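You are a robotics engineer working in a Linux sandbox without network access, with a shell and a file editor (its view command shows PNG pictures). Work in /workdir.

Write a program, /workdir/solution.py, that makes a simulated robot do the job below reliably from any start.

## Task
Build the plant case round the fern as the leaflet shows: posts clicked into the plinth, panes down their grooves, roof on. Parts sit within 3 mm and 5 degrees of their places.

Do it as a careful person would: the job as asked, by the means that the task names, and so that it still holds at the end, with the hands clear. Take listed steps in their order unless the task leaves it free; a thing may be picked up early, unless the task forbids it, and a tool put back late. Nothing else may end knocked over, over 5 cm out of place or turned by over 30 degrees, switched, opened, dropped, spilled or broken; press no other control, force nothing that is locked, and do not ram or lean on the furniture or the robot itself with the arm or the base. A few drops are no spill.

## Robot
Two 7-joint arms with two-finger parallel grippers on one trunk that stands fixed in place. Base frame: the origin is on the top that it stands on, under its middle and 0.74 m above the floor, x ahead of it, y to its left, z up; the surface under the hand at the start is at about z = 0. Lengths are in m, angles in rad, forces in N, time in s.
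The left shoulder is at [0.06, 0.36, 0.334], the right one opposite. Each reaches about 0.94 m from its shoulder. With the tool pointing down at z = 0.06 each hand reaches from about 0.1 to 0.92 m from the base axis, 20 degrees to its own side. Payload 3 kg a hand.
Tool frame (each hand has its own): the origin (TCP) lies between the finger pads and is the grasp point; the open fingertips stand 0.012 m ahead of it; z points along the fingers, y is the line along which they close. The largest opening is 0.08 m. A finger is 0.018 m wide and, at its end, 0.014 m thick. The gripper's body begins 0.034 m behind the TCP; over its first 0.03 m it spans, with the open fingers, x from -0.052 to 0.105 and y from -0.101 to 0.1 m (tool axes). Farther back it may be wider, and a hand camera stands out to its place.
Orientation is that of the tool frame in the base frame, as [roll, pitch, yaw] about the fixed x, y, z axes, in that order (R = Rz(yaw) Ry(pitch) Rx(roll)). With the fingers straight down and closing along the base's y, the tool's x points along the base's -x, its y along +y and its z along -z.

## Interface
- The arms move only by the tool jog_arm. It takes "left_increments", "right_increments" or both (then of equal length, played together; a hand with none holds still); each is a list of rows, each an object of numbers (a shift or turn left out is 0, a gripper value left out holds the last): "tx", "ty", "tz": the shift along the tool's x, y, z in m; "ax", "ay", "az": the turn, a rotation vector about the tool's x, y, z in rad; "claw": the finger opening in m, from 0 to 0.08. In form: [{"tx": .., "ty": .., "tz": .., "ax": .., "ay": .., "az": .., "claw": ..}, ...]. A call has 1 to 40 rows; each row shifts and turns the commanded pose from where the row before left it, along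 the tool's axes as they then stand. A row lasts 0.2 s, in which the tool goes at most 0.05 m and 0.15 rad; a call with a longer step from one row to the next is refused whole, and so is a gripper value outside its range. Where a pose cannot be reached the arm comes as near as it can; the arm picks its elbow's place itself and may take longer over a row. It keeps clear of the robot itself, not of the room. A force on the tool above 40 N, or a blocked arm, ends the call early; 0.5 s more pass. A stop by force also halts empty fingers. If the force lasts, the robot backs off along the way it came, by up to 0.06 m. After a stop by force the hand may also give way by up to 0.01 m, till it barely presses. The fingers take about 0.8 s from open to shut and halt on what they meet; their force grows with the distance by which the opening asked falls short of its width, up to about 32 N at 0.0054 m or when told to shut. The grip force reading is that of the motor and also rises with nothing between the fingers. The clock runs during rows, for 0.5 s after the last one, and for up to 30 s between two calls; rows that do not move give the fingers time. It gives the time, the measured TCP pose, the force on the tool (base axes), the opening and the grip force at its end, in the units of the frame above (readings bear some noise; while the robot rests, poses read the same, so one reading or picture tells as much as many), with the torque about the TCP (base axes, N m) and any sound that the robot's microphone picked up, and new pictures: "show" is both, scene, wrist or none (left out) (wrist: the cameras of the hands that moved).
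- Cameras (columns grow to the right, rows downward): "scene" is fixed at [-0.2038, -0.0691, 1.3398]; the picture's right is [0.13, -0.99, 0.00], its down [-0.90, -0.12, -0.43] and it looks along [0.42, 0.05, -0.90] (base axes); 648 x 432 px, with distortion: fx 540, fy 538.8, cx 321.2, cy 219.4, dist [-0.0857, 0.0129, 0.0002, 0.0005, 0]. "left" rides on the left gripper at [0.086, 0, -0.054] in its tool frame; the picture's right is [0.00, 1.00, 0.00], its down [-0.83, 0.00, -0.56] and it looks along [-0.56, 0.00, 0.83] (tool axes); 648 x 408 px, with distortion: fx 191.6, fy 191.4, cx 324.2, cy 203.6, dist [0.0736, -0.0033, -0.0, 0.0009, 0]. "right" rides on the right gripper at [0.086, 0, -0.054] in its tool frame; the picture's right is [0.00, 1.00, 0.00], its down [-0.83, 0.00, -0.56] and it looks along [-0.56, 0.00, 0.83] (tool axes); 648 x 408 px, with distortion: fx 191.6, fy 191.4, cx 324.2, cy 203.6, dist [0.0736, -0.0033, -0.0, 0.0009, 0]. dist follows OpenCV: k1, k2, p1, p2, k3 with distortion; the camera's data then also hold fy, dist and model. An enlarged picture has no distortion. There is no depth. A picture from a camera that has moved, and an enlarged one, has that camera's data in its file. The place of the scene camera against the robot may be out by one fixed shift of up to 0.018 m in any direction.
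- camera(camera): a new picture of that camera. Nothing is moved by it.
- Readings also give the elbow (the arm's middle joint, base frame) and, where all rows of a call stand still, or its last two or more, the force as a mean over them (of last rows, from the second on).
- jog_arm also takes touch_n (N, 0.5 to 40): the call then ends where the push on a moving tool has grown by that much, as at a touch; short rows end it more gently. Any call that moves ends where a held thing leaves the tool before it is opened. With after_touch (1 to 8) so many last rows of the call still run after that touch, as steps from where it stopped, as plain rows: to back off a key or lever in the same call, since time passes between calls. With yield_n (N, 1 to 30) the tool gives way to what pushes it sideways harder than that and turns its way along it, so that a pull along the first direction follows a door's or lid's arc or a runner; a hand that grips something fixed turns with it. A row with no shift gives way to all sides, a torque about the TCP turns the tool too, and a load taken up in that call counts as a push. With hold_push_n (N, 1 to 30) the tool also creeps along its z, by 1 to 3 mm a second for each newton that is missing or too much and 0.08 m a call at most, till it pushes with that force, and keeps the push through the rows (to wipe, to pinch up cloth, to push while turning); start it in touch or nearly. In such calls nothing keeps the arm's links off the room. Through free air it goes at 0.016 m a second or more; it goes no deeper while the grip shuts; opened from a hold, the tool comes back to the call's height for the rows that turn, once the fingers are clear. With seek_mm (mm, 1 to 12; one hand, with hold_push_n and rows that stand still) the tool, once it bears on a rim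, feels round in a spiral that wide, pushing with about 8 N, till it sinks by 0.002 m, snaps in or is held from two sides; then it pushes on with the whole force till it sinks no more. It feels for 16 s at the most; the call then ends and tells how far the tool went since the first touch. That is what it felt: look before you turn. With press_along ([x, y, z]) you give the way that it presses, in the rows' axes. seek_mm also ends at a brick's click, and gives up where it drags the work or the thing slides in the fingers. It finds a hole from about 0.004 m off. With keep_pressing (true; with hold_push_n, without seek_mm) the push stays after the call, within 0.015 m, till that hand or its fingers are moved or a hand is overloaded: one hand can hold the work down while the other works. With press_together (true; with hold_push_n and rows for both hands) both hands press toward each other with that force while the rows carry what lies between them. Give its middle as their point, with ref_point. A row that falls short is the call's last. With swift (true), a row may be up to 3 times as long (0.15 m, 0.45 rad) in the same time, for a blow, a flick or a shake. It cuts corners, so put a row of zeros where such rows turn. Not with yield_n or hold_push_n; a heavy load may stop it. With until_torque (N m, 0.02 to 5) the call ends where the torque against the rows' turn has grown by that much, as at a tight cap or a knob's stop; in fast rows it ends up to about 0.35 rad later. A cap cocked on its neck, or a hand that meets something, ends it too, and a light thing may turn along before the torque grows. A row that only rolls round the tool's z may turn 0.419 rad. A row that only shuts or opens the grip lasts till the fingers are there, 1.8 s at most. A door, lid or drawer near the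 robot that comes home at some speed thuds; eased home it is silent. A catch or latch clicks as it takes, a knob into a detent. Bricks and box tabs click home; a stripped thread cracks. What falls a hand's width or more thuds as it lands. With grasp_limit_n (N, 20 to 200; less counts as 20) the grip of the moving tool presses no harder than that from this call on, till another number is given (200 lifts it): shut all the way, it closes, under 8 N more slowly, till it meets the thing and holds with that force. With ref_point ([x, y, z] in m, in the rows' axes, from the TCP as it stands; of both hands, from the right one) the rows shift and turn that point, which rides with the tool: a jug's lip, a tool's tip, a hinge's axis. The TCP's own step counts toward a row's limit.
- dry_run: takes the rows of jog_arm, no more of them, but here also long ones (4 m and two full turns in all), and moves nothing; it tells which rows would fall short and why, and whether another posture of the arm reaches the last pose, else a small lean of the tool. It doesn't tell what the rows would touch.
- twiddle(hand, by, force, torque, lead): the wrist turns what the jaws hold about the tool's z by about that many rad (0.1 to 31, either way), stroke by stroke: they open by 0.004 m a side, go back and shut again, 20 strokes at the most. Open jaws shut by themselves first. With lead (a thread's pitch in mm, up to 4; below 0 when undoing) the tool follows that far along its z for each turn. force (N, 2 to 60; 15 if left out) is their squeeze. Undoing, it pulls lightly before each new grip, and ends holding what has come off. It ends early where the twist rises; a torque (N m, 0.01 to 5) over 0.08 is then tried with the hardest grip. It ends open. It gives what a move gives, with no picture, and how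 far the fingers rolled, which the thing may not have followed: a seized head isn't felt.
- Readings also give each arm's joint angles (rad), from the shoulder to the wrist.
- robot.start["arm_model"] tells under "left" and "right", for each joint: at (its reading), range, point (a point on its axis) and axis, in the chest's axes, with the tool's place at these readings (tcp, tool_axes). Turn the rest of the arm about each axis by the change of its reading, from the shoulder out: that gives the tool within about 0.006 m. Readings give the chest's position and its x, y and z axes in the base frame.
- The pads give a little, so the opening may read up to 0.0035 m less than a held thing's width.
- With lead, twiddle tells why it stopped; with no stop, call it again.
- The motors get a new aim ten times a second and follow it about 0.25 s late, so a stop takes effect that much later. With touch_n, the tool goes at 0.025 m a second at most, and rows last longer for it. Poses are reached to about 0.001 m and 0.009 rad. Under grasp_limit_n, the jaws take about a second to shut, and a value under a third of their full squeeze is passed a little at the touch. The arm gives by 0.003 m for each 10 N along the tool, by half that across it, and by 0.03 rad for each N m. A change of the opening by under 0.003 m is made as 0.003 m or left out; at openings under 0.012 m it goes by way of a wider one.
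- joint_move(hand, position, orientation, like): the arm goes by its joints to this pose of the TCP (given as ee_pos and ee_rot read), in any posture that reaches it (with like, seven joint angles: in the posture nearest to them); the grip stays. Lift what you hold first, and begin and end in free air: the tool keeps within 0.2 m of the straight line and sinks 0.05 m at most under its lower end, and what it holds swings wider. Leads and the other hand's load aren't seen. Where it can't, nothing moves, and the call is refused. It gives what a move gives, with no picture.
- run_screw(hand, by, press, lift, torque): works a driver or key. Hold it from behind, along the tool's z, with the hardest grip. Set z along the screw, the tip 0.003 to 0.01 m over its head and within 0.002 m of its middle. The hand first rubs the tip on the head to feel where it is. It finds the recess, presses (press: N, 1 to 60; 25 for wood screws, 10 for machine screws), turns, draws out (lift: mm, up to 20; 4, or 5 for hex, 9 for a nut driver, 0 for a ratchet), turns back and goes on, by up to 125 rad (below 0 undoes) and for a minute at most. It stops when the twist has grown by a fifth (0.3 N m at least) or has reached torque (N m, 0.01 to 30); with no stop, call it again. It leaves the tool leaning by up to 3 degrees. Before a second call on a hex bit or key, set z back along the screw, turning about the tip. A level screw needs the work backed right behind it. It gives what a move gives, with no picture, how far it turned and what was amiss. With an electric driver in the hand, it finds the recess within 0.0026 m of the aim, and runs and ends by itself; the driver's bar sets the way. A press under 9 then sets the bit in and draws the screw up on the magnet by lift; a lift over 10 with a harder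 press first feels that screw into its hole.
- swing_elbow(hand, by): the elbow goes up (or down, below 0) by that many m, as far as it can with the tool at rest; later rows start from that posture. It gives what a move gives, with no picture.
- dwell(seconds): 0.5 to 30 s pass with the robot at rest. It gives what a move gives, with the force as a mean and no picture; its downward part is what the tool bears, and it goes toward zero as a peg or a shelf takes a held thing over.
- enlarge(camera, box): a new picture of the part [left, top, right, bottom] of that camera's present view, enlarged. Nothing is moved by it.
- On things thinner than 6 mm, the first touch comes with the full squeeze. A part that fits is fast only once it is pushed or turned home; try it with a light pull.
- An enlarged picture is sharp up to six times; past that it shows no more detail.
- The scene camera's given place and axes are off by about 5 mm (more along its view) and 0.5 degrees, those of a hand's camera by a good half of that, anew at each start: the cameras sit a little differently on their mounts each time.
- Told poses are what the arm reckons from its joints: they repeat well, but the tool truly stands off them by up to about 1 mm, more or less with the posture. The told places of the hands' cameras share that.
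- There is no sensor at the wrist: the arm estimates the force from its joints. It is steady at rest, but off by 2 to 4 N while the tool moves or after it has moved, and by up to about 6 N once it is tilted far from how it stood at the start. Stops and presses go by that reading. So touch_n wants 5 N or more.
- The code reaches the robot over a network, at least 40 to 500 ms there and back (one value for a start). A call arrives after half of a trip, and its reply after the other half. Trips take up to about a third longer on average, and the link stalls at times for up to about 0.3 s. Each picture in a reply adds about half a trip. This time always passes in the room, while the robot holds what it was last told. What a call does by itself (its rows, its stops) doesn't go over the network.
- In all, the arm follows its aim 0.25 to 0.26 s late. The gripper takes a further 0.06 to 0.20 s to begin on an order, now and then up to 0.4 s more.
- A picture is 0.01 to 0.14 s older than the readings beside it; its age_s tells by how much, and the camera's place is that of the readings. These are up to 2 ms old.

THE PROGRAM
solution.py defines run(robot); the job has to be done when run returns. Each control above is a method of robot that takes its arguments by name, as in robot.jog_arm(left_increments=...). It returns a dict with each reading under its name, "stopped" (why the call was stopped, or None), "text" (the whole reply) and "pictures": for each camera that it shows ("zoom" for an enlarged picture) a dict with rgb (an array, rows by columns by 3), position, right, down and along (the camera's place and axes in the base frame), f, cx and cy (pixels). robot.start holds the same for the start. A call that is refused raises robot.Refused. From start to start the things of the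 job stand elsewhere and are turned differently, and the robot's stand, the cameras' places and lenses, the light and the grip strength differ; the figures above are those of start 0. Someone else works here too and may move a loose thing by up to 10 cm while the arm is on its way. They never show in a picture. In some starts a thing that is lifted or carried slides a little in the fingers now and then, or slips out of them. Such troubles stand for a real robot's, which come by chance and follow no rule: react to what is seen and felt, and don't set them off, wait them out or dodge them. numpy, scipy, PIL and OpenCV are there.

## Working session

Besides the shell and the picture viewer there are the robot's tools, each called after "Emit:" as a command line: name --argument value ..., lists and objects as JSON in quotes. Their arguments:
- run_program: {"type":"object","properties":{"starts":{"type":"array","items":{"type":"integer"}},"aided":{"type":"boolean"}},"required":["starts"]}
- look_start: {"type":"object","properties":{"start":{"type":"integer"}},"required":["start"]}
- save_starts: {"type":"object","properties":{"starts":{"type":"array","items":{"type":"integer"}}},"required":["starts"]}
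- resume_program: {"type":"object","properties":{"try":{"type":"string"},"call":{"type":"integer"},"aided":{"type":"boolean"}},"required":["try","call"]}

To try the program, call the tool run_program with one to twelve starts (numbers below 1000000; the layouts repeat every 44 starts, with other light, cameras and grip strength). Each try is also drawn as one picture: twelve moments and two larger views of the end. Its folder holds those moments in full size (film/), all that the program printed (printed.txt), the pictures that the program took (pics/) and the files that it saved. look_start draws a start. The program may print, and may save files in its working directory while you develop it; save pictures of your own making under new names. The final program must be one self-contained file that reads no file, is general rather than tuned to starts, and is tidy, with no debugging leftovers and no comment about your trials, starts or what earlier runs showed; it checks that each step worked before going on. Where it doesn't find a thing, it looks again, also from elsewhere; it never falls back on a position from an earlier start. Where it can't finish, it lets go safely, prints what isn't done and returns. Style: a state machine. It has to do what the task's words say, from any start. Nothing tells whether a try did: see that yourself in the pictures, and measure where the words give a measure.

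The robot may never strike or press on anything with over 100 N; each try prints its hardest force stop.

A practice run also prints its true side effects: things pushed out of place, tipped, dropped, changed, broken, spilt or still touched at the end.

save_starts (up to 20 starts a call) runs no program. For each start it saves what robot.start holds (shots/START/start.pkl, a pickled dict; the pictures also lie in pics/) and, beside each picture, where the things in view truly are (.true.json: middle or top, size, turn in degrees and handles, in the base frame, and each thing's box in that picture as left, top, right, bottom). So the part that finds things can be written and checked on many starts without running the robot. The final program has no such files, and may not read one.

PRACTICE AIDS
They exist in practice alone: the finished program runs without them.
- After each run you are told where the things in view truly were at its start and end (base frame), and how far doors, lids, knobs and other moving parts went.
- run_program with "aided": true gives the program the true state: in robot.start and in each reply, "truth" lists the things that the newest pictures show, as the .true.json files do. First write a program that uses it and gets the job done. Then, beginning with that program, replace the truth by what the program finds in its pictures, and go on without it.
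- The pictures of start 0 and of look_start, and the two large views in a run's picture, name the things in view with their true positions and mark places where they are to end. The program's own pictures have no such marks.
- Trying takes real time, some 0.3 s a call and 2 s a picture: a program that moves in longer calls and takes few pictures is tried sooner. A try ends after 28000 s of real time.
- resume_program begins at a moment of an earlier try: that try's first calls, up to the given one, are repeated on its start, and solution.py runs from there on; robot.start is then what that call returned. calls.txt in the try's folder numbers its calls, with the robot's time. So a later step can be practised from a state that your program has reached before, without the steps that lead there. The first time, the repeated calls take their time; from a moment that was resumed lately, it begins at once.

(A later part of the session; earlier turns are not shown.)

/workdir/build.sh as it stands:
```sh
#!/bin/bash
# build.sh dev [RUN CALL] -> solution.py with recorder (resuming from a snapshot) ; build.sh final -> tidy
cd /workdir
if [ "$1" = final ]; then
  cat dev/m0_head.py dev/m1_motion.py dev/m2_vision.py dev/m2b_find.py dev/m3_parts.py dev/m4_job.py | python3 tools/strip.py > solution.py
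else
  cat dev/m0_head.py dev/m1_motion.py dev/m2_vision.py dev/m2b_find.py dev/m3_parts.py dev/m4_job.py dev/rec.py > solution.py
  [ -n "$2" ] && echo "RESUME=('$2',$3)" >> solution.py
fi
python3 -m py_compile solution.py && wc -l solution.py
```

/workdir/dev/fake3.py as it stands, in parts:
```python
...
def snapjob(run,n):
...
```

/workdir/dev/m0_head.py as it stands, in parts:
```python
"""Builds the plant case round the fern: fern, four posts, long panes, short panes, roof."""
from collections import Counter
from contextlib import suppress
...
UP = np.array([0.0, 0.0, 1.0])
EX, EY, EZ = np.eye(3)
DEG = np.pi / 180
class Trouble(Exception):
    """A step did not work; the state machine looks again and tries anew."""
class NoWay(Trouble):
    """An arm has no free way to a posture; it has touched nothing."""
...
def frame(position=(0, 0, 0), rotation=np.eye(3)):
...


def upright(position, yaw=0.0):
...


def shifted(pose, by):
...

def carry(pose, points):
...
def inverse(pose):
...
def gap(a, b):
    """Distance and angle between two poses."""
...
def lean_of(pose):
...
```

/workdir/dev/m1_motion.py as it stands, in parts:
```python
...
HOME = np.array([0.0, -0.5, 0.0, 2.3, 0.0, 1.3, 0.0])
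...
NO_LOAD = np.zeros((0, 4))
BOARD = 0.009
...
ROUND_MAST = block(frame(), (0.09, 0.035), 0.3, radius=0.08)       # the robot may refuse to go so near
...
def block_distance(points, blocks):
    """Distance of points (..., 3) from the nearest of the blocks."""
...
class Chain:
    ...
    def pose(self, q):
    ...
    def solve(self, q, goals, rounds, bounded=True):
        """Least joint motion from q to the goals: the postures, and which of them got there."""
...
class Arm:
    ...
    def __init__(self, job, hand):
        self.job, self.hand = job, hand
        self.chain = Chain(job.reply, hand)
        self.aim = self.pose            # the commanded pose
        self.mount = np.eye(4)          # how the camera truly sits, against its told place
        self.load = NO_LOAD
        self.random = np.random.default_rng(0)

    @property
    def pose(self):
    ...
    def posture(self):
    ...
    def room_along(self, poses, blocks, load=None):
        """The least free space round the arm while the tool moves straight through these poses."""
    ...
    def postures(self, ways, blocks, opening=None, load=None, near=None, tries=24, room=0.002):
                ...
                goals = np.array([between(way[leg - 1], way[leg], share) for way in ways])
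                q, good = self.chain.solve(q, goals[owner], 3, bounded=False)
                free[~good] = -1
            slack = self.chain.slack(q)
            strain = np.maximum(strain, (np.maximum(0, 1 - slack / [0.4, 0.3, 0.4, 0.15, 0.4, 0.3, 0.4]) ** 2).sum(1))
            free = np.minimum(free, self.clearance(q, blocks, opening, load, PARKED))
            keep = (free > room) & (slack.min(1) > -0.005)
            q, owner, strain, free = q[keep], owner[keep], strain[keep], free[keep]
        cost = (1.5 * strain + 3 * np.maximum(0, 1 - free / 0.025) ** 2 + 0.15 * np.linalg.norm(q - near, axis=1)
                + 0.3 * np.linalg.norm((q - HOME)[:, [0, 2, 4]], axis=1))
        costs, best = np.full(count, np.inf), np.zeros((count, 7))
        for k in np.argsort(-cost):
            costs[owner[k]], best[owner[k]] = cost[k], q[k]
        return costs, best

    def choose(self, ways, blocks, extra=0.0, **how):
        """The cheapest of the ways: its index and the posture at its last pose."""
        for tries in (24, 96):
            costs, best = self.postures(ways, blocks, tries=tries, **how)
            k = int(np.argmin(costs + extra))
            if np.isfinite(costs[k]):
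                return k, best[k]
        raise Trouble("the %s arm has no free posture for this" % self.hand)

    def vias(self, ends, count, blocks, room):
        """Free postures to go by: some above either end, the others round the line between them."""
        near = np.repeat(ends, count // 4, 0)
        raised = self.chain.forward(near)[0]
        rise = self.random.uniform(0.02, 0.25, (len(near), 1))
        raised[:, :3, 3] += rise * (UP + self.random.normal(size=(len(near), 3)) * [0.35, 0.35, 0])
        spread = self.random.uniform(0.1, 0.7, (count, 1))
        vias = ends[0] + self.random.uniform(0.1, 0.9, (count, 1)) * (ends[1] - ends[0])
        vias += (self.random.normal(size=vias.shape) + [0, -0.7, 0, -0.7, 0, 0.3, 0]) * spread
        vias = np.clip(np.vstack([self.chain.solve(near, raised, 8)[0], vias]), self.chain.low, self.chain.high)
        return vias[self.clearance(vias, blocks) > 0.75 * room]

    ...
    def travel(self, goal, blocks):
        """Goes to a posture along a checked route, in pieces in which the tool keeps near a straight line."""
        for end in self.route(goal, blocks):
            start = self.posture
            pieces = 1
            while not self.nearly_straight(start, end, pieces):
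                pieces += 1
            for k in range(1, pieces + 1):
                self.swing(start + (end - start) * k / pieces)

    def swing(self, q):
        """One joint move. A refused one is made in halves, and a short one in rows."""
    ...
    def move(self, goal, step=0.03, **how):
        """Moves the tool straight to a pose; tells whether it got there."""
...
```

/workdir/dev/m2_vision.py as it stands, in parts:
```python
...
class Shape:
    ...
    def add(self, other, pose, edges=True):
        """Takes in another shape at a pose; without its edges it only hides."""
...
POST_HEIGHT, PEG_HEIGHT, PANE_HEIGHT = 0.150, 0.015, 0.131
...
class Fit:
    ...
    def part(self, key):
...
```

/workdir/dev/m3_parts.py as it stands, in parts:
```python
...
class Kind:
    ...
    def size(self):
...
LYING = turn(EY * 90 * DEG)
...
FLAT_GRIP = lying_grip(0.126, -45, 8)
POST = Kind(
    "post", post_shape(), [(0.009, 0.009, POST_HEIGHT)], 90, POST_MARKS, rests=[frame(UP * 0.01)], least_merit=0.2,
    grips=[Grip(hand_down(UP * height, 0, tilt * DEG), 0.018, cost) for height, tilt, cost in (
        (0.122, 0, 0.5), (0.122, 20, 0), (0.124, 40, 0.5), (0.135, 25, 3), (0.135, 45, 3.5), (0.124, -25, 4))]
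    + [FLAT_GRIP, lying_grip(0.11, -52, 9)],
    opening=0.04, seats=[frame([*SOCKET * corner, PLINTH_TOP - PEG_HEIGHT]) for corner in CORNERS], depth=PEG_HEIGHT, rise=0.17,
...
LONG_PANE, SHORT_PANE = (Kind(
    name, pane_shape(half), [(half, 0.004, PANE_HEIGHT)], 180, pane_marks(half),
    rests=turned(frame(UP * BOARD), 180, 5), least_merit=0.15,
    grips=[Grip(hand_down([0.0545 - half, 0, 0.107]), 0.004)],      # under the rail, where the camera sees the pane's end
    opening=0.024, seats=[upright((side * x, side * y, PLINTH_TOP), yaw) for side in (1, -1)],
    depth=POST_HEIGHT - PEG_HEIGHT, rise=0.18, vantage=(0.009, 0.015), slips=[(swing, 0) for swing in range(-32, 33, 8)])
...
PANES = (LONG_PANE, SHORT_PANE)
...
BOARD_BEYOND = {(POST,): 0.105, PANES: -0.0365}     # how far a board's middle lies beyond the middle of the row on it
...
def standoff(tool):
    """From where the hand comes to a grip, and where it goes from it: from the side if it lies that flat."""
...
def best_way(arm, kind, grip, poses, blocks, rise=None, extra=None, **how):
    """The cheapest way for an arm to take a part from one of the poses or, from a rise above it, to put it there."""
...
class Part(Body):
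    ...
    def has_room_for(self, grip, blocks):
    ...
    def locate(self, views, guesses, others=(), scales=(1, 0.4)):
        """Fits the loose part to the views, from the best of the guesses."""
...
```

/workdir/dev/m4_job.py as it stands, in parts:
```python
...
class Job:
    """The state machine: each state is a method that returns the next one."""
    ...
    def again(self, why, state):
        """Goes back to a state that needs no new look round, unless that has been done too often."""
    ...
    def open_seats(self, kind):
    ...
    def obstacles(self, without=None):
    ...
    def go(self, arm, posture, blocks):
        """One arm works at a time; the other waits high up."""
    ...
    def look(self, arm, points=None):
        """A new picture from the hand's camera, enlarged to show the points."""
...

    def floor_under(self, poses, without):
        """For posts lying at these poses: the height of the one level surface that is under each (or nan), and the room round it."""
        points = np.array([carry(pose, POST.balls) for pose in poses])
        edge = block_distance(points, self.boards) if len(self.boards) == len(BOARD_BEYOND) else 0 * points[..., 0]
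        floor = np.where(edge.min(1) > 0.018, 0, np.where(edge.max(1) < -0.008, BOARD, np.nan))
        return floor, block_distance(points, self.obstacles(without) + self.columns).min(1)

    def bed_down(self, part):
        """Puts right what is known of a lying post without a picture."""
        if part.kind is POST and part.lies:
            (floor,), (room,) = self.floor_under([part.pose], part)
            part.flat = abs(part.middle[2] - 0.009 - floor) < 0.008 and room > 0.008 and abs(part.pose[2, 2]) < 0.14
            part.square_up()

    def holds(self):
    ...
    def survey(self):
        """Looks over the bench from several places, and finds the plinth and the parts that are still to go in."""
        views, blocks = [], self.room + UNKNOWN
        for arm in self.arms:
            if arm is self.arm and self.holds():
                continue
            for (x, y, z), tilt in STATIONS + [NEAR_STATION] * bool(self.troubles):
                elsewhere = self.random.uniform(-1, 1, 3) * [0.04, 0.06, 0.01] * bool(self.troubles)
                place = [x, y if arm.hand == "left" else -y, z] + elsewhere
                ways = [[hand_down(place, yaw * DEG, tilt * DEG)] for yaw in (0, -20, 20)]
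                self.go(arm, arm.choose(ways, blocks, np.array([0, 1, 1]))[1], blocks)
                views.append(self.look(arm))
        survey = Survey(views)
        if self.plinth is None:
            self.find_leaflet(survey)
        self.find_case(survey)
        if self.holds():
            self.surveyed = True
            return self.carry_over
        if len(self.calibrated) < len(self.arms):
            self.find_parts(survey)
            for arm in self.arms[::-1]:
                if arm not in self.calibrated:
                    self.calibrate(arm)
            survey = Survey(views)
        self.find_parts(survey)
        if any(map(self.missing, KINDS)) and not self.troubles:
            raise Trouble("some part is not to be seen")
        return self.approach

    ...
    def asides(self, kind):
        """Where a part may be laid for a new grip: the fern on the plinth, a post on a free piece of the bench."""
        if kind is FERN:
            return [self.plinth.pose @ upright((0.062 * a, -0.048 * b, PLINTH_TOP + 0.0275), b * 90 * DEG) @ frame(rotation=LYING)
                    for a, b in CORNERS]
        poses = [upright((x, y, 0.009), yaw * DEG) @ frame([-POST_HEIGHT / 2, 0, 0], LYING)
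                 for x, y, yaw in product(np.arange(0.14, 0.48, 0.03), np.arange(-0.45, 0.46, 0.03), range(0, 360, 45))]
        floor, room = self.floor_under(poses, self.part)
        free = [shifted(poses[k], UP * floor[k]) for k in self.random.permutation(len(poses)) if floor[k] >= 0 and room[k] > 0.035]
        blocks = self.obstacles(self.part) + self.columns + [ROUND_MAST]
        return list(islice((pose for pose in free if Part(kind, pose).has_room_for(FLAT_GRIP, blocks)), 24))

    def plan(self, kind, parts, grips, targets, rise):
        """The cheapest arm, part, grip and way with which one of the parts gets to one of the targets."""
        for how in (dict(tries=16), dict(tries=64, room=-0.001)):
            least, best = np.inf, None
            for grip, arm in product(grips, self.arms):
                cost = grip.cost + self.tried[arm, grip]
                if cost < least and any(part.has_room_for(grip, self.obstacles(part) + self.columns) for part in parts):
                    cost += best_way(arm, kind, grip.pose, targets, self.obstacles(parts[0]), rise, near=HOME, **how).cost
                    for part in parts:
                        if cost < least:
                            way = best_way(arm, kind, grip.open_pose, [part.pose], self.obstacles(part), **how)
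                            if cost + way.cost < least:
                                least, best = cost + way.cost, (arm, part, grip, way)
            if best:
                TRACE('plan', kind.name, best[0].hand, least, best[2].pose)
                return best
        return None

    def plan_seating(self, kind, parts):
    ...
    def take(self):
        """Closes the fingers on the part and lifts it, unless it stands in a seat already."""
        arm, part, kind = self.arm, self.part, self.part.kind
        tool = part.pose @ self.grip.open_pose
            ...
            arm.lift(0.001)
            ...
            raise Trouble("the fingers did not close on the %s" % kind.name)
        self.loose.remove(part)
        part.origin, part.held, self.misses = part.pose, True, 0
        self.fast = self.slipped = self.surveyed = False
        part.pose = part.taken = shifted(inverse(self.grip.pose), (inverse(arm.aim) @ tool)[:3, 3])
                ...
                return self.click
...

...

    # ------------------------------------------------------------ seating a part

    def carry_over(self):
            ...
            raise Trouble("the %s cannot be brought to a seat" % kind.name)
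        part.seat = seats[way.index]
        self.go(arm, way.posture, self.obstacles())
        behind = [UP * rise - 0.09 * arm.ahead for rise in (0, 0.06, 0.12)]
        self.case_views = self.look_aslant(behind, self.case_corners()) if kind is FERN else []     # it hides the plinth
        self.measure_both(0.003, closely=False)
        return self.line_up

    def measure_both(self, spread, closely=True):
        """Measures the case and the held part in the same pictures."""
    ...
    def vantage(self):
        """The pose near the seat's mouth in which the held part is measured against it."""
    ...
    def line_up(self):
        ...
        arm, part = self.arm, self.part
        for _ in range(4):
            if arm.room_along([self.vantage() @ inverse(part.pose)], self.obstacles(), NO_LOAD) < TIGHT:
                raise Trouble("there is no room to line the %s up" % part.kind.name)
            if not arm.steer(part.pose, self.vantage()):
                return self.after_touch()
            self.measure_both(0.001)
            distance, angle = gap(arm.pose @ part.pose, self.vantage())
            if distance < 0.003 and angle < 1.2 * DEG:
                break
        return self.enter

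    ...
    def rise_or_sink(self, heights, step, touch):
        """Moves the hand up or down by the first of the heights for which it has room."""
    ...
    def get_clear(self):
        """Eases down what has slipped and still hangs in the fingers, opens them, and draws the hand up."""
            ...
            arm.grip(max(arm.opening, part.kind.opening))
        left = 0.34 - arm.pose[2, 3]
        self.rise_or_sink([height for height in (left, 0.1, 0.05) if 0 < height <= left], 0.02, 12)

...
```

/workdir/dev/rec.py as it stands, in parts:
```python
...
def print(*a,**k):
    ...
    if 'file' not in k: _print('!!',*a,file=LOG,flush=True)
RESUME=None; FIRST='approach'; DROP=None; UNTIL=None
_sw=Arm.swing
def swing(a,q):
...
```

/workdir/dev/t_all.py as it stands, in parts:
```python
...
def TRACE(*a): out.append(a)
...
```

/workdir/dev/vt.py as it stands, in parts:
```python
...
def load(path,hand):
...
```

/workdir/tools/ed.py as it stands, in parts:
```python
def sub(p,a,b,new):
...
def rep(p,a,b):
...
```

```bash
cd /workdir
for s in 40 17; do echo == $s; grep -n -B3 -A6 "!! carry_over" runs/032_start$s/log.txt | cut -c1-250 | head -40; grep "!!" runs/032_start$s/log.txt; done
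```

```text
== 40
225-99 take jog left t 178.2 [0.2451, 0.4568, 0.1346] [-3.141, -0.7, -1.559] F [0.1, 0.6, -0.7] o 0.0399 {'touch_n': 8, 'e': '0.0 -0.3 -0.1'}  
226-100 take jog left t 179.4 [0.2451, 0.4568, 0.1346] [-3.141, -0.7, -1.559] F [0.2, 0.6, -0.6] o 0.0178 {'e': '0.0 -0.3 -0.1'}  
227-101 take jog left t 181.0 [0.245, 0.4569, 0.1855] [3.141, -0.698, -1.559] F [0.4, 1.6, -2.3] o 0.0178 {'e': '-0.1 -0.2 0.8'}  
228:!! carry_over: the left arm has no free way
229-102 recover jog left t 195.8 [0.2455, 0.457, 0.3392] [3.141, -0.698, -1.559] F [0.4, 1.8, -1.8] o 0.0178 {'touch_n': 12, 'e': '0.4 -0.1 -0.0'}  
230-!! survey: the left arm has no free way
231-103 recover jog left t 202.5 [0.2454, 0.4569, 0.3398] [3.141, -0.698, -1.559] F [0.0, 2.0, -1.9] o 0.0178 {'touch_n': 12, 'e': '0.3 -0.2 -0.2'}  
232-!! survey: the left arm has no free way
233-104 recover jog left t 208.7 [0.2455, 0.4569, 0.3409] [3.141, -0.698, -1.559] F [0.4, 2.1, -2.0] o 0.0178 {'touch_n': 12, 'e': '0.4 -0.2 0.7'}  
234-!! survey: the left arm has no free way
!! carry_over: the left arm has no free way
!! survey: the left arm has no free way
!! survey: the left arm has no free way
!! survey: the left arm has no free way
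!! survey: the left arm has no free way
!! survey: the left arm has no free way
!! the case is built
!! t 569.2 calls 334 cpu 102 MB 387
== 17
234-103 carry_over joint_move REFUSED it found no way there; nothing moved {'position': array([0.28, 0.35, 0.41]), 'like': array([ 1.14,  1.57, -2.48,  2.52,  0.7 ,  2.73, -0.08])} from [ 1.04  1.55 -1.83  2.9   1.05  2.26 -0.42]
235-103 carry_over joint_move REFUSED it found no way there; nothing moved {'position': array([0.27, 0.41, 0.3 ]), 'like': array([ 1.09,  1.56, -2.16,  2.71,  0.88,  2.5 , -0.25])} from [ 1.04  1.55 -1.83  2.9   1.05  2.26 -0.42]
236-103 carry_over jog left t 211.8 [0.2343, 0.436, 0.2238] [-3.137, -0.7, -1.604] F [0.5, 1.7, 2.9] o 0.018 {'e': '-39.2 23.4 -73.2'}  
237:!! carry_over: the left arm was stopped on its way
238-104 recover jog left t 217.8 [0.2337, 0.4358, 0.3397] [-3.137, -0.7, -1.604] F [0.9, 1.1, 3.3] o 0.018 {'touch_n': 12, 'e': '-0.6 -0.2 -0.3'}  
239-!! survey: the left arm has no free way
240-105 recover jog left t 224.1 [0.2338, 0.4359, 0.3396] [-3.137, -0.7, -1.604] F [0.9, 1.0, 3.4] o 0.018 {'touch_n': 12, 'e': '-0.5 -0.1 -0.7'}  
241-!! survey: the left arm has no free way
242-106 recover jog left t 230.4 [0.2337, 0.4357, 0.3406] [-3.137, -0.7, -1.604] F [1.2, 1.0, 3.5] o 0.018 {'touch_n': 12, 'e': '-0.6 -0.3 -0.1'}  
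243-!! survey: the left arm has no free way
!! carry_over: the left arm was stopped on its way
!! survey: the left arm has no free way
!! survey: the left arm has no free way
!! survey: the left arm has no free way
!! survey: the left arm has no free way
!! survey: the left arm has no free way
!! survey: the left arm has no free way
!! take: the fingers did not close on the roof
!! the case is built
!! t 752.8 calls 392 cpu 111 MB 397
```

```bash
cd /workdir && cat dev/fake3.py dev/fake2.py; python3 tools/lg.py 032_start40 92 125 | cut -c1-250; ls runs/032_start40/s*.pkl
```

```text
exec(open('/workdir/dev/fake2.py').read())
def FIT(f): return f
def snapjob(run,n):
    S=pickle.load(open('/workdir/runs/%s/s%03d.pkl'%(run,n),'rb')); start=pickle.load(open('/workdir/runs/%s/start.pkl'%run,'rb'))
    j=Job(NS(start=start)); j.reply={**j.reply,**S['last']}; j.plinth=Body(plinth_shape(),S['plinth']); j.leaflet=S['room'][:6]; j.boards=S.get('boards',[]); j.corner=S.get('corner') or corner_blocks(*np.median([p[:2,3] for k,p in pickle.load(open('/workdir/runs/%s/s031.pkl'%run,'rb'))['loose'] if KINDS[k] in PANES],0)); j.racks=S.get('racks',[]); j.loose=[Part(KINDS[k],p) for k,p in S['loose']]
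    for k,s,p in S['built']: b=Part(KINDS[k],p); b.seat=KINDS[k].seats[s]; j.built.append(b)
    for a,(m,aim) in zip(j.arms,S['arms']): a.mount,a.aim=m,aim
    return j
def tightest(tool,opening,blocks):
    b=hand_balls(opening); at=carry(tool,b[:,:3]); d=np.array([block_distance(at,[k]) for k in blocks])-b[:,3]
    k,i=np.unravel_index(d.argmin(),d.shape); return 'free %.4f ball %s block %s'%(d.min(),b[i],np.array(blocks[k]))
import pickle,time,sys,json
for m in ('m0_head','m1_motion','m2_vision','m2b_find','m3_parts','m4_job'): exec(open('/workdir/dev/%s.py'%m).read())
np.set_printoptions(precision=3,suppress=True,linewidth=170)
from types import SimpleNamespace as NS
def TRACE(*a): pass
NM={'potted button fern':FERN,'corner post':POST,'hipped roof':ROOF,'long pane':LONG_PANE,'short pane':SHORT_PANE}
def truth(i):
    th={}
    for c in ['scene','left','right']:
        for t in json.load(open(f'/workdir/shots/{i}/pics/000_{c}.true.json'))['things']:
            th.setdefault(t['name'],{})[tuple(t['centre'])]=t
    return {k:list(v.values()) for k,v in th.items()}
def fakejob(i):
    j=Job(NS(start=pickle.load(open(f'/workdir/shots/{i}/start.pkl','rb')))); th=truth(i); j.th=th
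    for a in j.arms: j.reply[a.hand+'_joint angles']=PARKED.tolist()
    tp=lambda t: upright([*t['centre'][:2],t['foot_top_z'][0]],t['yaw']*DEG)
    j.plinth=Body(plinth_shape(),tp(th['slate plinth'][0])); l=th['case leaflet'][0]['centre']
    j.leaflet=leaflet_blocks(l[0]-.088,l[1],LEAFLET_HALF+.08); b=th['long pane']; j.corner=corner_blocks(max(t['centre'][0] for t in b)-.0825,b[0]['centre'][1])
    for n,k in NM.items():
        for t in th.get(n,[]):
            pose=tp(t)
            if k is FERN and t['tilt']>30: pose=upright(t['centre'],(t['yaw']-90)*DEG)@frame(rotation=turn(EY*t['tilt']*DEG))@frame(-EZ*.0505)
            j.loose.append(Part(k,pose))
    j.racks=[block(p.pose,*RACKS[p.kind]) for p in j.loose if p.kind in RACKS]; j.boards=[board_under([p for p in j.loose if p.kind in kinds],beyond) for kinds,beyond in BOARD_BEYOND.items() if any(p.kind in kinds for p in j.loose)]
    return j
97 # sight <post [244.8 457.2 10.7] rot [0.14 -0.05 90.58] sup 0.61/0> 
97 truth corner post [0.246, 0.457, 0.087] yaw -90.0 tilt 0 mine-true [-1.1 0.1 -1.3] yaw 90.6 tilt 0.1 
101!! carry_over: the left arm has no free way 
102!! survey: the left arm has no free way 
103!! survey: the left arm has no free way 
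104!! survey: the left arm has no free way 
104!! survey: the left arm has no free way 
104!! survey: the left arm has no free way 
107 survey joint_move REFUSED it found no way there; nothing moved {'position': array([0.51, 0.34, 0.6]), 'like': array([1.14, -0.09, -1.29, 1.46, 0.5 , 2.11, 0.45])} from [1.71 0.22 -1.94 1.34 0.75 2.41 0.67] 
118 # case <case sup 0.50/60> 0.7534 
118 # case <case sup 0.50/60> 0.7466 
122 # both <case sup 0.58/29> <post held [-79.2 0.7 95.3] rot [-179.63 39.68 -179.63] sup 0.58/28> 
122 truth corner post [0.408, -0.046, 0.253] yaw 80.0 tilt 0 mine-true [0.9 0.5 -0.8] yaw -100.2 tilt 0.1 
runs/032_start40/s031.pkl
runs/032_start40/s061.pkl
runs/032_start40/s088.pkl
runs/032_start40/s137.pkl
runs/032_start40/s163.pkl
runs/032_start40/s190.pkl
runs/032_start40/s219.pkl
runs/032_start40/s247.pkl
runs/032_start40/s284.pkl
runs/032_start40/s310.pkl
runs/032_start40/s332.pkl
runs/032_start40/start.pkl
```

```bash
cd /workdir && python3 tools/lg.py 032_start17 93 112 -a | cut -c1-290; grep -n -B12 -A3 "did not close on the roof" runs/032_start17/log.txt | cut -c1-220
```

```text
93 approach joi left t 191.0 [0.3208, 0.2194, 0.4125] [-0.564, -0.698, 1.527] F [1.6, 1.5, 3.1] o 0.04 {'e': '0.0 -0.9 -0.3'} 
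94 approach joi left t 193.3 [0.3343, 0.1169, 0.4524] [-1.588, -0.747, 2.223] F [0.6, 2.1, 3.6] o 0.04 {'e': '0.0 -0.8 -0.1'} 
95 approach joi left t 195.5 [0.2763, 0.3323, 0.4537] [-3.133, -0.699, -1.551] F [1.9, 1.7, 3.2] o 0.04 {'e': '-0.3 -0.2 -0.3'} 
96 approach joi left t 198.4 [0.2418, 0.4941, 0.3522] [3.141, -0.697, -1.543] F [0.9, 1.7, 4.9] o 0.04 {'e': '0.6 -0.2 0.0'} 
97 approach joi left t 199.9 [0.2141, 0.449, 0.2053] [-3.135, -0.701, -1.55] F [0.4, 0.8, 4.7] o 0.04 {'e': '0.1 -0.0 0.2'} 
98 sight enlarge {'camera': 'left', 'box': [274, 227, 382, 295]} 
98 # sight <post [214.2 449.2 12.5] rot [-0.02 -0.3 88.8] sup 0.57/0> 
98 truth corner post [0.214, 0.449, 0.087] yaw -91.0 tilt 0 mine-true [0.2 -0.2 0.5] yaw 88.8 tilt 0.3 
99 sight jog left t 202.0 [0.2144, 0.4482, 0.2067] [-3.139, -0.691, -1.595] F [2.6, 0.8, 4.0] o 0.04 {'touch_n': 10, 'e': '0.3 -0.3 0.2'} 
100 take jog left t 205.6 [0.2145, 0.4481, 0.1369] [-3.139, -0.691, -1.595] F [1.2, 1.9, 4.5] o 0.04 {'touch_n': 8, 'e': '0.4 -0.4 0.4'} 
101 take jog left t 206.8 [0.2144, 0.4481, 0.1369] [-3.14, -0.69, -1.593] F [1.1, 2.1, 4.5] o 0.018 {'e': '0.3 -0.4 0.4'} 
102 take jog left t 208.8 [0.2142, 0.4484, 0.1875] [-3.138, -0.689, -1.595] F [1.6, 1.0, 3.9] o 0.018 {'e': '0.1 -0.1 1.0'} 
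103 carry_over joint_move REFUSED it found no way there; nothing moved {'position': array([0.28, 0.35, 0.41]), 'like': array([1.14, 1.57, -2.48, 2.52, 0.7 , 2.73, -0.08])} from [1.04 1.55 -1.83 2.9 1.05 2.26 -0.42] 
103 carry_over joint_move REFUSED it found no way there; nothing moved {'position': array([0.27, 0.41, 0.3]), 'like': array([1.09, 1.56, -2.16, 2.71, 0.88, 2.5 , -0.25])} from [1.04 1.55 -1.83 2.9 1.05 2.26 -0.42] 
103 carry_over jog left t 211.8 [0.2343, 0.436, 0.2238] [-3.137, -0.7, -1.604] F [0.5, 1.7, 2.9] o 0.018 {'e': '-39.2 23.4 -73.2'} 
103!! carry_over: the left arm was stopped on its way 
104 recover jog left t 217.8 [0.2337, 0.4358, 0.3397] [-3.137, -0.7, -1.604] F [0.9, 1.1, 3.3] o 0.018 {'touch_n': 12, 'e': '-0.6 -0.2 -0.3'} 
104!! survey: the left arm has no free way 
105 recover jog left t 224.1 [0.2338, 0.4359, 0.3396] [-3.137, -0.7, -1.604] F [0.9, 1.0, 3.4] o 0.018 {'touch_n': 12, 'e': '-0.5 -0.1 -0.7'} 
105!! survey: the left arm has no free way 
106 recover jog left t 230.4 [0.2337, 0.4357, 0.3406] [-3.137, -0.7, -1.604] F [1.2, 1.0, 3.5] o 0.018 {'touch_n': 12, 'e': '-0.6 -0.3 -0.1'} 
106!! survey: the left arm has no free way 
106!! survey: the left arm has no free way 
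106!! survey: the left arm has no free way 
106!! survey: the left arm has no free way 
107 survey joi left t 254.1 [0.2278, 0.4595, 0.4435] [-3.133, -0.7, -1.611] F [0.3, 1.1, 2.2] o 0.018 {'e': '0.5 0.0 0.4'} 
108 survey joi left t 256.9 [0.1336, 0.1085, 0.4453] [-1.166, -0.686, 0.972] F [-2.0, 2.2, -0.4] o 0.018 {'e': '-0.3 -0.2 0.1'} 
109 survey joi left t 259.4 [0.2765, 0.1502, 0.407] [-1.793, -0.737, 1.539] F [-1.5, 2.2, -0.5] o 0.018 {'e': '0.2 -0.8 0.7'} 
110 survey joi left t 261.5 [0.4191, 0.2464, 0.5133] [-2.648, -0.283, 2.492] F [-1.0, 1.3, 0.7] o 0.018 {'e': '0.7 -0.1 0.7'} 
111 survey joi left t 263.8 [0.3928, 0.36, 0.7934] [-3.141, 0.642, -3.137] F [3.0, -0.9, 2.2] o 0.018 {'e': '0.3 -0.0 0.6'} 
112 survey joi right t 266.1 [0.3379, -0.2835, 0.3485] [3.14, -0.386, -3.138] F [2.6, 0.1, -0.7] o 0.04 {'e': '-1.0 -0.2 -0.2'} 
621-336 approach jog right t 644.5 [0.3927, -0.3602, 0.7928] [3.14, 0.644, 3.14] F [-1.6, 0.0, 1.1] o 0.05 {'e': '0.2 -0.2 0.1'}  
622-337 approach joi left t 646.5 [0.4803, 0.1644, 0.5006] [-3.136, 0.32, 2.771] F [1.6, -0.8, 2.5] o 0.024 {'e': '0.5 0.5 0.4'}  
623-338 approach joi left t 649.1 [0.3925, 0.3602, 0.7928] [3.14, 0.637, 3.14] F [3.6, -1.9, 2.0] o 0.024 {'e': '0.0 0.2 -0.0'}  
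624-339 approach joi right t 651.6 [0.5541, 0.0171, 0.6136] [-3.018, 0.304, -2.41] F [-0.1, 0.5, -0.5] o 0.05 {'e': '-0.3 0.5 -0.1'}  
625-340 approach joi right t 654.0 [0.3064, 0.3716, 0.2623] [-3.14, 0.002, -1.763] F [-0.2, -0.4, 0.3] o 0.05 {'e': '-0.1 0.5 -0.2'}  
626-341 approach joi right t 655.5 [0.3435, 0.3851, 0.1449] [3.138, -0.002, -1.761] F [0.4, 0.7, -2.0] o 0.05 {'e': '0.0 0.1 0.5'}  
627-342 sight camera {'camera': 'right'} 
628-  # sight <roof [345.2 384.7   8.7] rot [  0.14   0.01 -10.91] sup 0.61/0>
629-    truth hipped roof [0.343, 0.386, 0.047] yaw -11.0 tilt 0 mine-true [ 2.2 -1.4 -0.3] yaw -10.9 tilt 0.1
630-343 sight jog right t 657.0 [0.3447, 0.3845, 0.1434] [3.138, -0.002, -1.761] F [-0.3, -0.2, -1.0] o 0.05 {'touch_n': 10, 'e': '-0.5 -0.1 -0.3'}  
631-344 take jog right t 660.6 [0.345, 0.3843, 0.0735] [3.138, 0.0, -1.761] F [-0.2, 0.1, 0.2] o 0.05 {'touch_n': 8, 'e': '-0.2 -0.3 -0.2'}  
632-345 take jog right t 662.2 [0.3446, 0.3843, 0.0735] [-3.138, 0.003, -1.761] F [2.0, 1.6, -0.3] o 0.0 {'e': '-0.6 -0.3 -0.2'}  
633:!! take: the fingers did not close on the roof
634-346 recover jog right t 663.9 [0.3455, 0.3847, 0.0738] [-3.142, 0.002, -1.761] F [1.4, -0.5, -1.9] o 0.05 {'e': '0.3 0.1 0.1'}  
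635-347 recover jog right t 668.6 [0.345, 0.3847, 0.1733] [3.14, 0.002, -1.761] F [-0.1, -1.1, -2.2] o 0.05 {'touch_n': 12, 'e': '-0.2 0.1 -0.4'}  
636-348 recover joi right t 670.3 [0.3824, 0.3147, 0.3026] [-3.14, 0.004, -1.761] F [0.1, -0.5, -2.1] o 0.05 {'e': '0.5 -0.0 0.5'}  
```

```bash
cd /workdir && grep -A1 "sight <roof" runs/032_start17/log.txt | cut -c1-150; ls runs/032_start17/s*.pkl | tr '\n' ' '; cat > /tmp/a.py <<'E'
exec(open('/workdir/dev/fake3.py').read())
for run,n in (('032_start40',88),('032_start17',int(sys.argv[1]))):
    j=snapjob(run,n); kind=POST
    parts=[p for p in j.loose if p.kind is POST]; targets=[j.plinth.pose@s for s in j.open_seats(POST)]
    for arm in j.arms:
        for grip in kind.grips[:6]:
            c=best_way(arm,kind,grip.pose,targets,j.obstacles(parts[0]),kind.rise,near=HOME,tries=16).cost
            out=[]
            for p in parts:
                w=best_way(arm,kind,grip.open_pose,[p.pose],j.obstacles(p),tries=16)
                out.append('%s %.1f %s'%(p.pose[:2,3],w.cost+c+grip.cost,w.posture.round(1) if np.isfinite(w.cost) else ''))
            print(arm.hand,'%.0f'%(180-lean_of(grip.pose)/DEG),'%.1f'%c,' | '.join(out))
E
python3 /tmp/a.py $(ls runs/032_start17/s0[89]*.pkl | head -1 | sed 's/.*s0//;s/.pkl//')
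```

```text
  # sight <roof [345.2 384.7   8.7] rot [  0.14   0.01 -10.91] sup 0.61/0>
    truth hipped roof [0.343, 0.386, 0.047] yaw -11.0 tilt 0 mine-true [ 2.2 -1.4 -0.3] yaw -10.9 tilt 0.1
--
  # sight <roof [378.2 303.7   9.3] rot [ -0.03  -0.01 167.72] sup 0.61/0>
    truth hipped roof [0.378, 0.304, 0.047] yaw -12.0 tilt 0 mine-true [ 0.2 -0.3  0.3] yaw 167.7 tilt 0.0
runs/032_start17/s031.pkl runs/032_start17/s060.pkl runs/032_start17/s085.pkl runs/032_start17/s139.pkl runs/032_start17/s163.pkl runs/032_start17/s191.pkl runs/032_start17/s240.pkl runs/032_start17/s278.pkl runs/032_start17/s308.pkl runs/032_start17/s335.pkl runs/032_start17/s368.pkl runs/032_start17/s391.pkl runs/032_start17/start.pkl left 0 0.4 [0.247 0.318] inf  | [0.246 0.459] inf  | [0.246 0.389] inf 
left 20 0.3 [0.247 0.318] inf  | [0.246 0.459] inf  | [0.246 0.389] inf 
left 40 0.3 [0.247 0.318] 2.9 [ 0.  -0.4  0.1  2.9  0.1  1.4  0.1] | [0.246 0.459] 2.3 [ 1.   1.5 -1.9  2.8  1.   2.2 -0.3] | [0.246 0.389] inf 
left 25 0.3 [0.247 0.318] inf  | [0.246 0.459] 7.6 [ 0.2 -0.8 -0.6  2.9 -0.5  1.4  0. ] | [0.246 0.389] inf 
left 45 0.3 [0.247 0.318] 4.7 [ 0.  -0.4  0.1  2.8  0.1  1.5  0.1] | [0.246 0.459] 4.9 [-0.5 -0.5 -0.4  2.9  0.3  1.3  0.6] | [0.246 0.389] 5.5 [-0.  -0.4 -0.1  2.8 -0.   1.5  0. ]
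left 25 0.6 [0.247 0.318] inf  | [0.246 0.459] inf  | [0.246 0.389] inf 
right 0 0.3 [0.247 0.318] 3.5 [ 0.9  0.7  0.6  1.5 -0.4  1.  -1.6] | [0.246 0.459] inf  | [0.246 0.389] inf 
right 20 0.3 [0.247 0.318] inf  | [0.246 0.459] inf  | [0.246 0.389] inf 
right 40 0.4 [0.247 0.318] 3.4 [0.8 0.9 0.5 1.2 0.3 1.4 1.1] | [0.246 0.459] inf  | [0.246 0.389] inf 
right 25 0.3 [0.247 0.318] 4.8 [0.8 0.8 0.6 1.3 0.  1.3 1.2] | [0.246 0.459] inf  | [0.246 0.389] inf 
right 45 0.4 [0.247 0.318] 5.3 [0.8 0.9 0.6 1.1 0.2 1.5 1.1] | [0.246 0.459] inf  | [0.246 0.389] inf 
right 25 0.5 [0.247 0.318] 7.2 [ 0.8  0.8  0.6  1.4 -0.   1.2 -1.9] | [0.246 0.459] inf  | [0.246 0.389] inf 
left 0 0.4 [0.211 0.309] inf  | [0.214 0.449] inf  | [0.223 0.373] inf 
left 20 0.3 [0.211 0.309] inf  | [0.214 0.449] inf  | [0.223 0.373] inf 
left 40 0.3 [0.211 0.309] inf  | [0.214 0.449] inf  | [0.223 0.373] inf 
left 25 0.3 [0.211 0.309] inf  | [0.214 0.449] inf  | [0.223 0.373] inf 
left 45 0.3 [0.211 0.309] 7.2 [ 0.  -0.5  0.2  2.9  0.2  1.5  0. ] | [0.214 0.449] 5.7 [-0.1 -0.5 -0.2  2.9 -0.3  1.5 -0.1] | [0.223 0.373] inf 
left 25 0.5 [0.211 0.309] inf  | [0.214 0.449] inf  | [0.223 0.373] inf 
right 0 0.3 [0.211 0.309] inf  | [0.214 0.449] inf  | [0.223 0.373] inf 
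right 20 0.3 [0.211 0.309] inf  | [0.214 0.449] inf  | [0.223 0.373] inf 
right 40 0.3 [0.211 0.309] inf  | [0.214 0.449] inf  | [0.223 0.373] inf 
right 25 0.3 [0.211 0.309] inf  | [0.214 0.449] inf  | [0.223 0.373] inf 
right 45 0.3 [0.211 0.309] 7.3 [0.8 0.8 0.6 1.4 0.3 1.3 1.1] | [0.214 0.449] inf  | [0.223 0.373] inf 
right 25 0.6 [0.211 0.309] 7.6 [ 0.8  0.7  0.6  1.5  0.   1.1 -1.8] | [0.214 0.449] inf  | [0.223 0.373] inf 
```

```bash
cd /workdir && mkdir -p bak/032 && cp dev/m*.py dev/rec.py bak/032/ && cat tools/ed.py && cat > /tmp/e.py <<'E'
exec(open('/workdir/tools/ed.py').read())
# routes
rep(H,'from collections import Counter','from collections import Counter, deque')
rep(M,'''        self.load = NO_LOAD
        self.random''','''        self.load = NO_LOAD
        self.trail = deque([self.posture], 8)       # postures that it has lately gone through
        self.random''')
rep(M,'''        cost = (1.5 * strain + 3 * np.maximum(0, 1 - free / 0.025) ** 2 + 0.15 * np.linalg.norm(q - near, axis=1)
                + 0.3 * np.linalg.norm((q - HOME)[:, [0, 2, 4]], axis=1))
''','''        twist = np.linalg.norm((q - HOME)[:, [0, 2, 4]], axis=1)
        cost = (1.5 * strain + 3 * np.maximum(0, 1 - free / 0.025) ** 2 + 0.15 * np.linalg.norm(q - near, axis=1)
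                + 0.3 * twist + 4 * np.clip(twist - 1.6, 0, 1))
''')
rep(M,'raise Trouble("the %s arm has no free posture for this" % self.hand)','raise NoWay("the %s arm has no free posture for this" % self.hand)')
rep(M,'''"""Free postures to go by: some above either end, the others round the line between them."""
        near = np.repeat(ends, count // 4, 0)
''','''"""Free postures to go by: some above either end and above the way it came, the others round the line between the ends."""
        near = np.vstack([np.repeat(ends, count // 4, 0), np.repeat(self.trail, count // 45, 0)])
''')
rep(M,'''        vias = np.clip(np.vstack([self.chain.solve(near, raised, 8)[0], vias]), self.chain.low, self.chain.high)''',
'''        vias = np.clip(np.vstack([self.chain.solve(near, raised, 8)[0], vias, self.trail]), self.chain.low, self.chain.high)''')
rep(M,'''                self.swing(start + (end - start) * k / pieces)
''','''                self.swing(start + (end - start) * k / pieces)
            self.trail.append(end)
''')
# survey
rep(J,'''                self.go(arm, arm.choose(ways, blocks, np.array([0, 1, 1]))[1], blocks)
                views.append(self.look(arm))
''','''                with suppress(NoWay):
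                    self.go(arm, arm.choose(ways, blocks, np.array([0, 1, 1]))[1], blocks)
                    views.append(self.look(arm))
        if len(views) < 2:
            raise Trouble("the arms cannot look round")
''')
rep(J,'''        part.seat = seats[way.index]
        self.go(arm, way.posture, self.obstacles())
''','''        part.seat = seats[way.index]
        try:
            self.go(arm, way.posture, self.obstacles())
        except NoWay as trouble:
            self.get_clear()
            return self.again(str(trouble), self.carry_over)
''')
rep(J,'''        left = 0.34 - arm.pose[2, 3]
''','''        left = (0.42 if self.holds() else 0.34) - arm.pose[2, 3]
''')
# regrip
sub(J,'    def floor_under(','    def bed_down(','''    def floor_under(self, poses, balls, without):
        """For a part at these poses: the height of the one level surface that is under it (or nan), and the room round it."""
        points = np.array([carry(pose, balls) for pose in poses])
        edge = block_distance(points, self.boards) if len(self.boards) == len(BOARD_BEYOND) else 0 * points[..., 0]
        floor = np.where(edge.min(1) > 0.018, 0, np.where(edge.max(1) < -0.008, BOARD, np.nan))
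        return floor, block_distance(points, self.obstacles(without) + self.columns).min(1)

    def free_places(self, kind, rest, balls, grip):
        """Some poses in which a part, resting in this way, has a level piece of the bench or of a board to itself."""
        poses = [upright((x, y, 0), yaw * DEG) @ rest
                 for x, y, yaw in product(np.arange(0.14, 0.48, 0.03), np.arange(-0.45, 0.46, 0.03), range(0, 360, 45))]
        floor, room = self.floor_under(poses, balls, self.part)
        free = [shifted(poses[k], UP * floor[k]) for k in self.random.permutation(len(poses)) if floor[k] >= 0 and room[k] > 0.035]
        blocks = self.obstacles(self.part) + self.columns + [ROUND_MAST]
        return list(islice((pose for pose in free if Part(kind, pose).has_room_for(grip, blocks)), 24))

''')
rep(J,'self.floor_under([part.pose], part)','self.floor_under([part.pose], POST.balls, part)')
sub(J,'        poses = [upright((x, y, 0.009), yaw * DEG)','    def plan(self','''        return self.free_places(kind, frame([-POST_HEIGHT / 2, 0, 0.009], LYING), kind.balls, FLAT_GRIP)

''')
E
python3 /tmp/e.py && grep -n "def sub" -A6 tools/ed.py | head; sed -n '/def asides/,/def plan(/p' dev/m4_job.py
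```

```text
def sub(p,a,b,new):
    s=open(p).read(); i=s.index(a); j=s.index(b,i) if b else len(s); open(p,'w').write(s[:i]+new+s[j:])
def rep(p,a,b):
    s=open(p).read(); assert a in s,a; open(p,'w').write(s.replace(a,b))
H='/workdir/dev/m0_head.py'; M='/workdir/dev/m1_motion.py'; V='/workdir/dev/m2_vision.py'; F='/workdir/dev/m2b_find.py'; J='/workdir/dev/m4_job.py'; P='/workdir/dev/m3_parts.py'; R='/workdir/dev/rec.py'
1:def sub(p,a,b,new):
2-    s=open(p).read(); i=s.index(a); j=s.index(b,i) if b else len(s); open(p,'w').write(s[:i]+new+s[j:])
3-def rep(p,a,b):
4-    s=open(p).read(); assert a in s,a; open(p,'w').write(s.replace(a,b))
5-H='/workdir/dev/m0_head.py'; M='/workdir/dev/m1_motion.py'; V='/workdir/dev/m2_vision.py'; F='/workdir/dev/m2b_find.py'; J='/workdir/dev/m4_job.py'; P='/workdir/dev/m3_parts.py'; R='/workdir/dev/rec.py'
    def asides(self, kind):
        """Where a part may be laid for a new grip: the fern on the plinth, a post on a free piece of the bench."""
        if kind is FERN:
            return [self.plinth.pose @ upright((0.062 * a, -0.048 * b, PLINTH_TOP + 0.0275), b * 90 * DEG) @ frame(rotation=LYING)
                    for a, b in CORNERS]
        return self.free_places(kind, frame([-POST_HEIGHT / 2, 0, 0.009], LYING), kind.balls, FLAT_GRIP)

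    def plan(self, kind, parts, grips, targets, rise):
```

```bash
cd /workdir && cat > /tmp/e.py <<'E'
exec(open('/workdir/tools/ed.py').read())
rep(J,'''    # ------------------------------------------------------------ seating a part
''','''    def regrip(self):
        """Stands a pane that has shifted on its lower edge, loosens the fingers, and moves them along it to the right place."""
        arm, part, kind = self.arm, self.part, self.part.kind
        self.rise_or_sink((0.08, 0.04), 0.01, 10)
        reach = kind.balls * [1 + 0.05 / kind.size[0], 1, 1]
        part.pose = part.taken
        arm.load[:, :3] = carry(part.pose, reach - UP * 0.02)
        places = self.free_places(kind, frame(), reach, self.grip)
        way = best_way(arm, kind, self.grip.pose, places, self.obstacles(), 0.09, tries=32)
        if np.isinf(way.cost):
            raise Trouble("there is no place to stand the %s" % kind.name)
        self.go(arm, way.posture, self.obstacles())
        tool = way.pose @ self.grip.pose
        if not any(arm.move(shifted(tool, UP * 0.006), 0.005, touch_n=force) for force in (8, 14, 20)):
            raise Trouble("the %s does not stand on its edge" % kind.name)
        part.pose, part.held, arm.load = way.pose, False, NO_LOAD
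        arm.grip(0.013)
        for slides in (np.arange(-0.056, 0.057, 0.008), np.arange(-0.024, 0.025, 0.008), [0]):
            arm.move(shifted(part.pose @ self.grip.pose, UP * 0.015), 0.005)
            found = Part(kind, part.pose)
            found.locate([self.look(arm, part.surroundings)], [part.pose @ frame(EX * slide) for slide in slides], scales=(0.6,))
            TRACE('regrip', found)
            part.pose = part.pose @ frame(EX * (inverse(part.pose) @ found.pose)[0, 3])
        return self.take

    # ------------------------------------------------------------ seating a part
''')
rep(J,'''        self.loose.remove(part)
        part.origin, part.held, self.misses = part.pose, True, 0
''','''        if part in self.loose:
            self.loose.remove(part)
            part.origin = part.pose
        part.held, self.misses = True, 0
''')
rep(J,'''        self.measure_both(0.003, closely=False)
        return self.line_up
''','''        self.measure_both(0.003, closely=False)
        return self.line_up
''')
rep(J,'''        for _ in range(4):
            if arm.room_along([self.vantage()''','''        for _ in range(4):
            if part.kind in PANES and (part.support < 0.36 or self.misses > 3):
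                return self.again("the %s has shifted in the fingers" % part.kind.name, self.regrip)
            if arm.room_along([self.vantage()''')
rep(J,'''            distance, angle = gap(arm.pose @ part.pose, self.vantage())
            if distance < 0.003 and angle < 1.2 * DEG:
                break
''','''            distance, angle = gap(arm.pose @ part.pose, self.vantage())
            if distance < 0.003 and angle < 1.2 * DEG and (part.kind not in PANES or part.support > 0.36):
                break
''')
rep(R,"RESUME=None; FIRST='approach'","""_tk=Job.take
def take(j):
    if OFFSET and j.part.kind in PANES and j.part in j.loose:
        g=j.random.choice(OFFSET); print('test offset',g); j.part.pose=j.part.pose@frame(EX*g)
        j.arm.move(standoff(j.part.pose@j.grip.pose))
    return _tk(j)
Job.take=take; OFFSET=None
RESUME=None; FIRST='approach'""")
E
python3 /tmp/e.py && cat dev/t_all.py && cat > /tmp/a.py <<'E'
exec(open('/workdir/dev/fake3.py').read())
import glob
for run in sorted(glob.glob('/workdir/runs/032_*')):
    ns=sorted(int(p[-7:-4]) for p in glob.glob(run+'/s[0-9][0-9][0-9].pkl')); out=[]; seen=set()
    for n in ns:
        j=snapjob(run[14:],n)
        if len(j.built) not in (5,7,8) or len(j.built) in seen: continue
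        seen.add(len(j.built))
        kind=LONG_PANE if len(j.built)==5 else SHORT_PANE
        arm,part,grip,way=j.plan_seating(kind,[p for p in j.loose if p.kind is kind]); j.part=part; t=time.time()
        reach = kind.balls * [1 + 0.05 / kind.size[0], 1, 1]
        pl=j.free_places(kind,frame(),reach,grip); w=best_way(arm,kind,grip.pose,pl,j.obstacles(part),0.09,tries=32)
        out.append('%s %d %.1f %s %.0fs'%(arm.hand[0],len(pl),w.cost,w.pose[:3,3] if w.pose is not None else '',time.time()-t))
    print(run[14:],' | '.join(out),flush=True)
E
python3 /tmp/a.py
```

```text
exec(open('/workdir/dev/fake2.py').read())
out=[]
def TRACE(*a): out.append(a)
for i in map(int,sys.argv[1:]):
    j=fakejob(i); t=time.time(); line=[]
    for f in j.loose:
        if f.kind is FERN and i in (2,6,16,43): f.pose=f.pose@frame(EZ*.101,turn(EY*np.pi))
    for kind in KINDS:
        for _ in kind.seats:
            parts=[p for p in j.loose if p.kind is kind]
            seats=j.open_seats(kind); p=Part(kind,np.eye(4)); seat=seats[0]
            if not parts: line.append('%s:-'%kind.name[0])
            else:
                plan=j.plan_taking(kind,parts)
                if not plan: line.append('%s:NONE'%kind.name[0]); j.loose.remove(parts[0])
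                else:
                    arm,p,grip,way=plan; j.loose.remove(p); line.append('%s%s%s%d:%.0f'%(kind.name[0],arm.hand[0].upper(),'' if j.seating else 'aside',(kind.grips+list(kind.spare_grips)).index(grip),out[-1][3]))
                    if j.seating:
                        poses=[j.plinth.pose@s for s in seats]; w=best_way(arm,kind,grip.pose,poses,j.obstacles(),kind.rise,[-3*np.linalg.norm(q[:2,3]-arm.chain.points[0,:2]) for q in poses],tries=32,room=-0.001); seat=seats[w.index]
                        if np.isinf(w.cost): line.append('NOSEAT')
            p.seat=seat; j.built.append(p)
    print(i,' '.join(line),'%.0fs'%(time.time()-t),flush=True)
032_start12 r 24 0.6 [ 0.41 -0.45  0.  ] 1s | l 24 0.3 [0.41  0.3   0.009] 1s | l 24 0.2 [0.41  0.3   0.009] 1s
032_start17 r 24 0.3 [ 0.47 -0.45  0.  ] 1s | l 24 0.5 [ 0.35  -0.15   0.009] 1s | l 24 0.4 [ 0.35  -0.15   0.009] 1s
032_start26 r 24 0.4 [ 0.38 -0.03  0.  ] 1s | l 24 0.5 [ 0.23  -0.18   0.009] 1s | l 24 0.4 [ 0.29  -0.15   0.009] 1sTraceback (most recent call last):
  File "/tmp/a.py", line 10, in <module>
    arm,part,grip,way=j.plan_seating(kind,[p for p in j.loose if p.kind is kind]); j.part=part; t=time.time()
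    ^^^^^^^^^^^^^^^^^
TypeError: cannot unpack non-iterable NoneType object
```

```bash
cd /workdir && sed -i 's/        arm,part,grip,way=j.plan_seating(kind,\[p for p in j.loose if p.kind is kind\]); j.part=part; t=time.time()/        pl=j.plan_seating(kind,[p for p in j.loose if p.kind is kind])\n        if not pl: out.append("NONE %d"%n); continue\n        arm,part,grip,way=pl; j.part=part; t=time.time()/; s/^for run in sorted(glob.glob(.\/workdir\/runs\/032_\*.)):/for run in sorted(glob.glob("\/workdir\/runs\/032_*"))[3:]:/' /tmp/a.py && python3 /tmp/a.py; ./build.sh dev 032_start39 298; echo "UNTIL=8" >> solution.py
```

```text
032_start29 r 24 0.5 [0.2  0.12 0.  ] 1s | l 24 0.5 [ 0.32  -0.12   0.009] 1s | NONE 273
032_start30 r 16 0.4 [0.32  0.21  0.009] 1s | l 24 0.4 [ 0.32  -0.27   0.009] 1s | l 24 0.6 [ 0.32  -0.27   0.009] 1s
032_start34 r 24 0.5 [0.17 0.12 0.  ] 1s | l 24 0.5 [ 0.17 -0.15  0.  ] 1s | l 24 0.4 [ 0.17 -0.15  0.  ] 1s
032_start35 r 24 0.5 [ 0.41  -0.36   0.009] 1s | l 24 0.5 [ 0.23  -0.18   0.009] 1s | r 24 0.3 [ 0.41  -0.36   0.009] 1s
032_start36 r 24 0.5 [ 0.35 -0.09  0.  ] 1s | l 24 0.5 [ 0.32  -0.15   0.009] 1s | l 24 0.4 [ 0.17 -0.15  0.  ] 1s
032_start38 r 20 0.5 [0.29  0.21  0.009] 1s | l 24 0.3 [0.35  0.12  0.009] 1s | l 24 0.4 [0.35  0.12  0.009] 1s
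032_start39 r 18 0.5 [ 0.41 -0.    0.  ] 1s | l 24 0.2 [0.44  0.33  0.009] 1s
032_start40 r 24 0.5 [0.35 0.18 0.  ] 1s | l 24 0.5 [ 0.17 -0.15  0.  ] 1s | l 24 0.4 [ 0.35  -0.18   0.009] 1s
032_start5 r 20 0.5 [0.17 0.15 0.  ] 1s | l 24 0.3 [0.41  0.15  0.009] 1s | l 24 0.4 [ 0.32  -0.24   0.009] 1s
2041 solution.py
```

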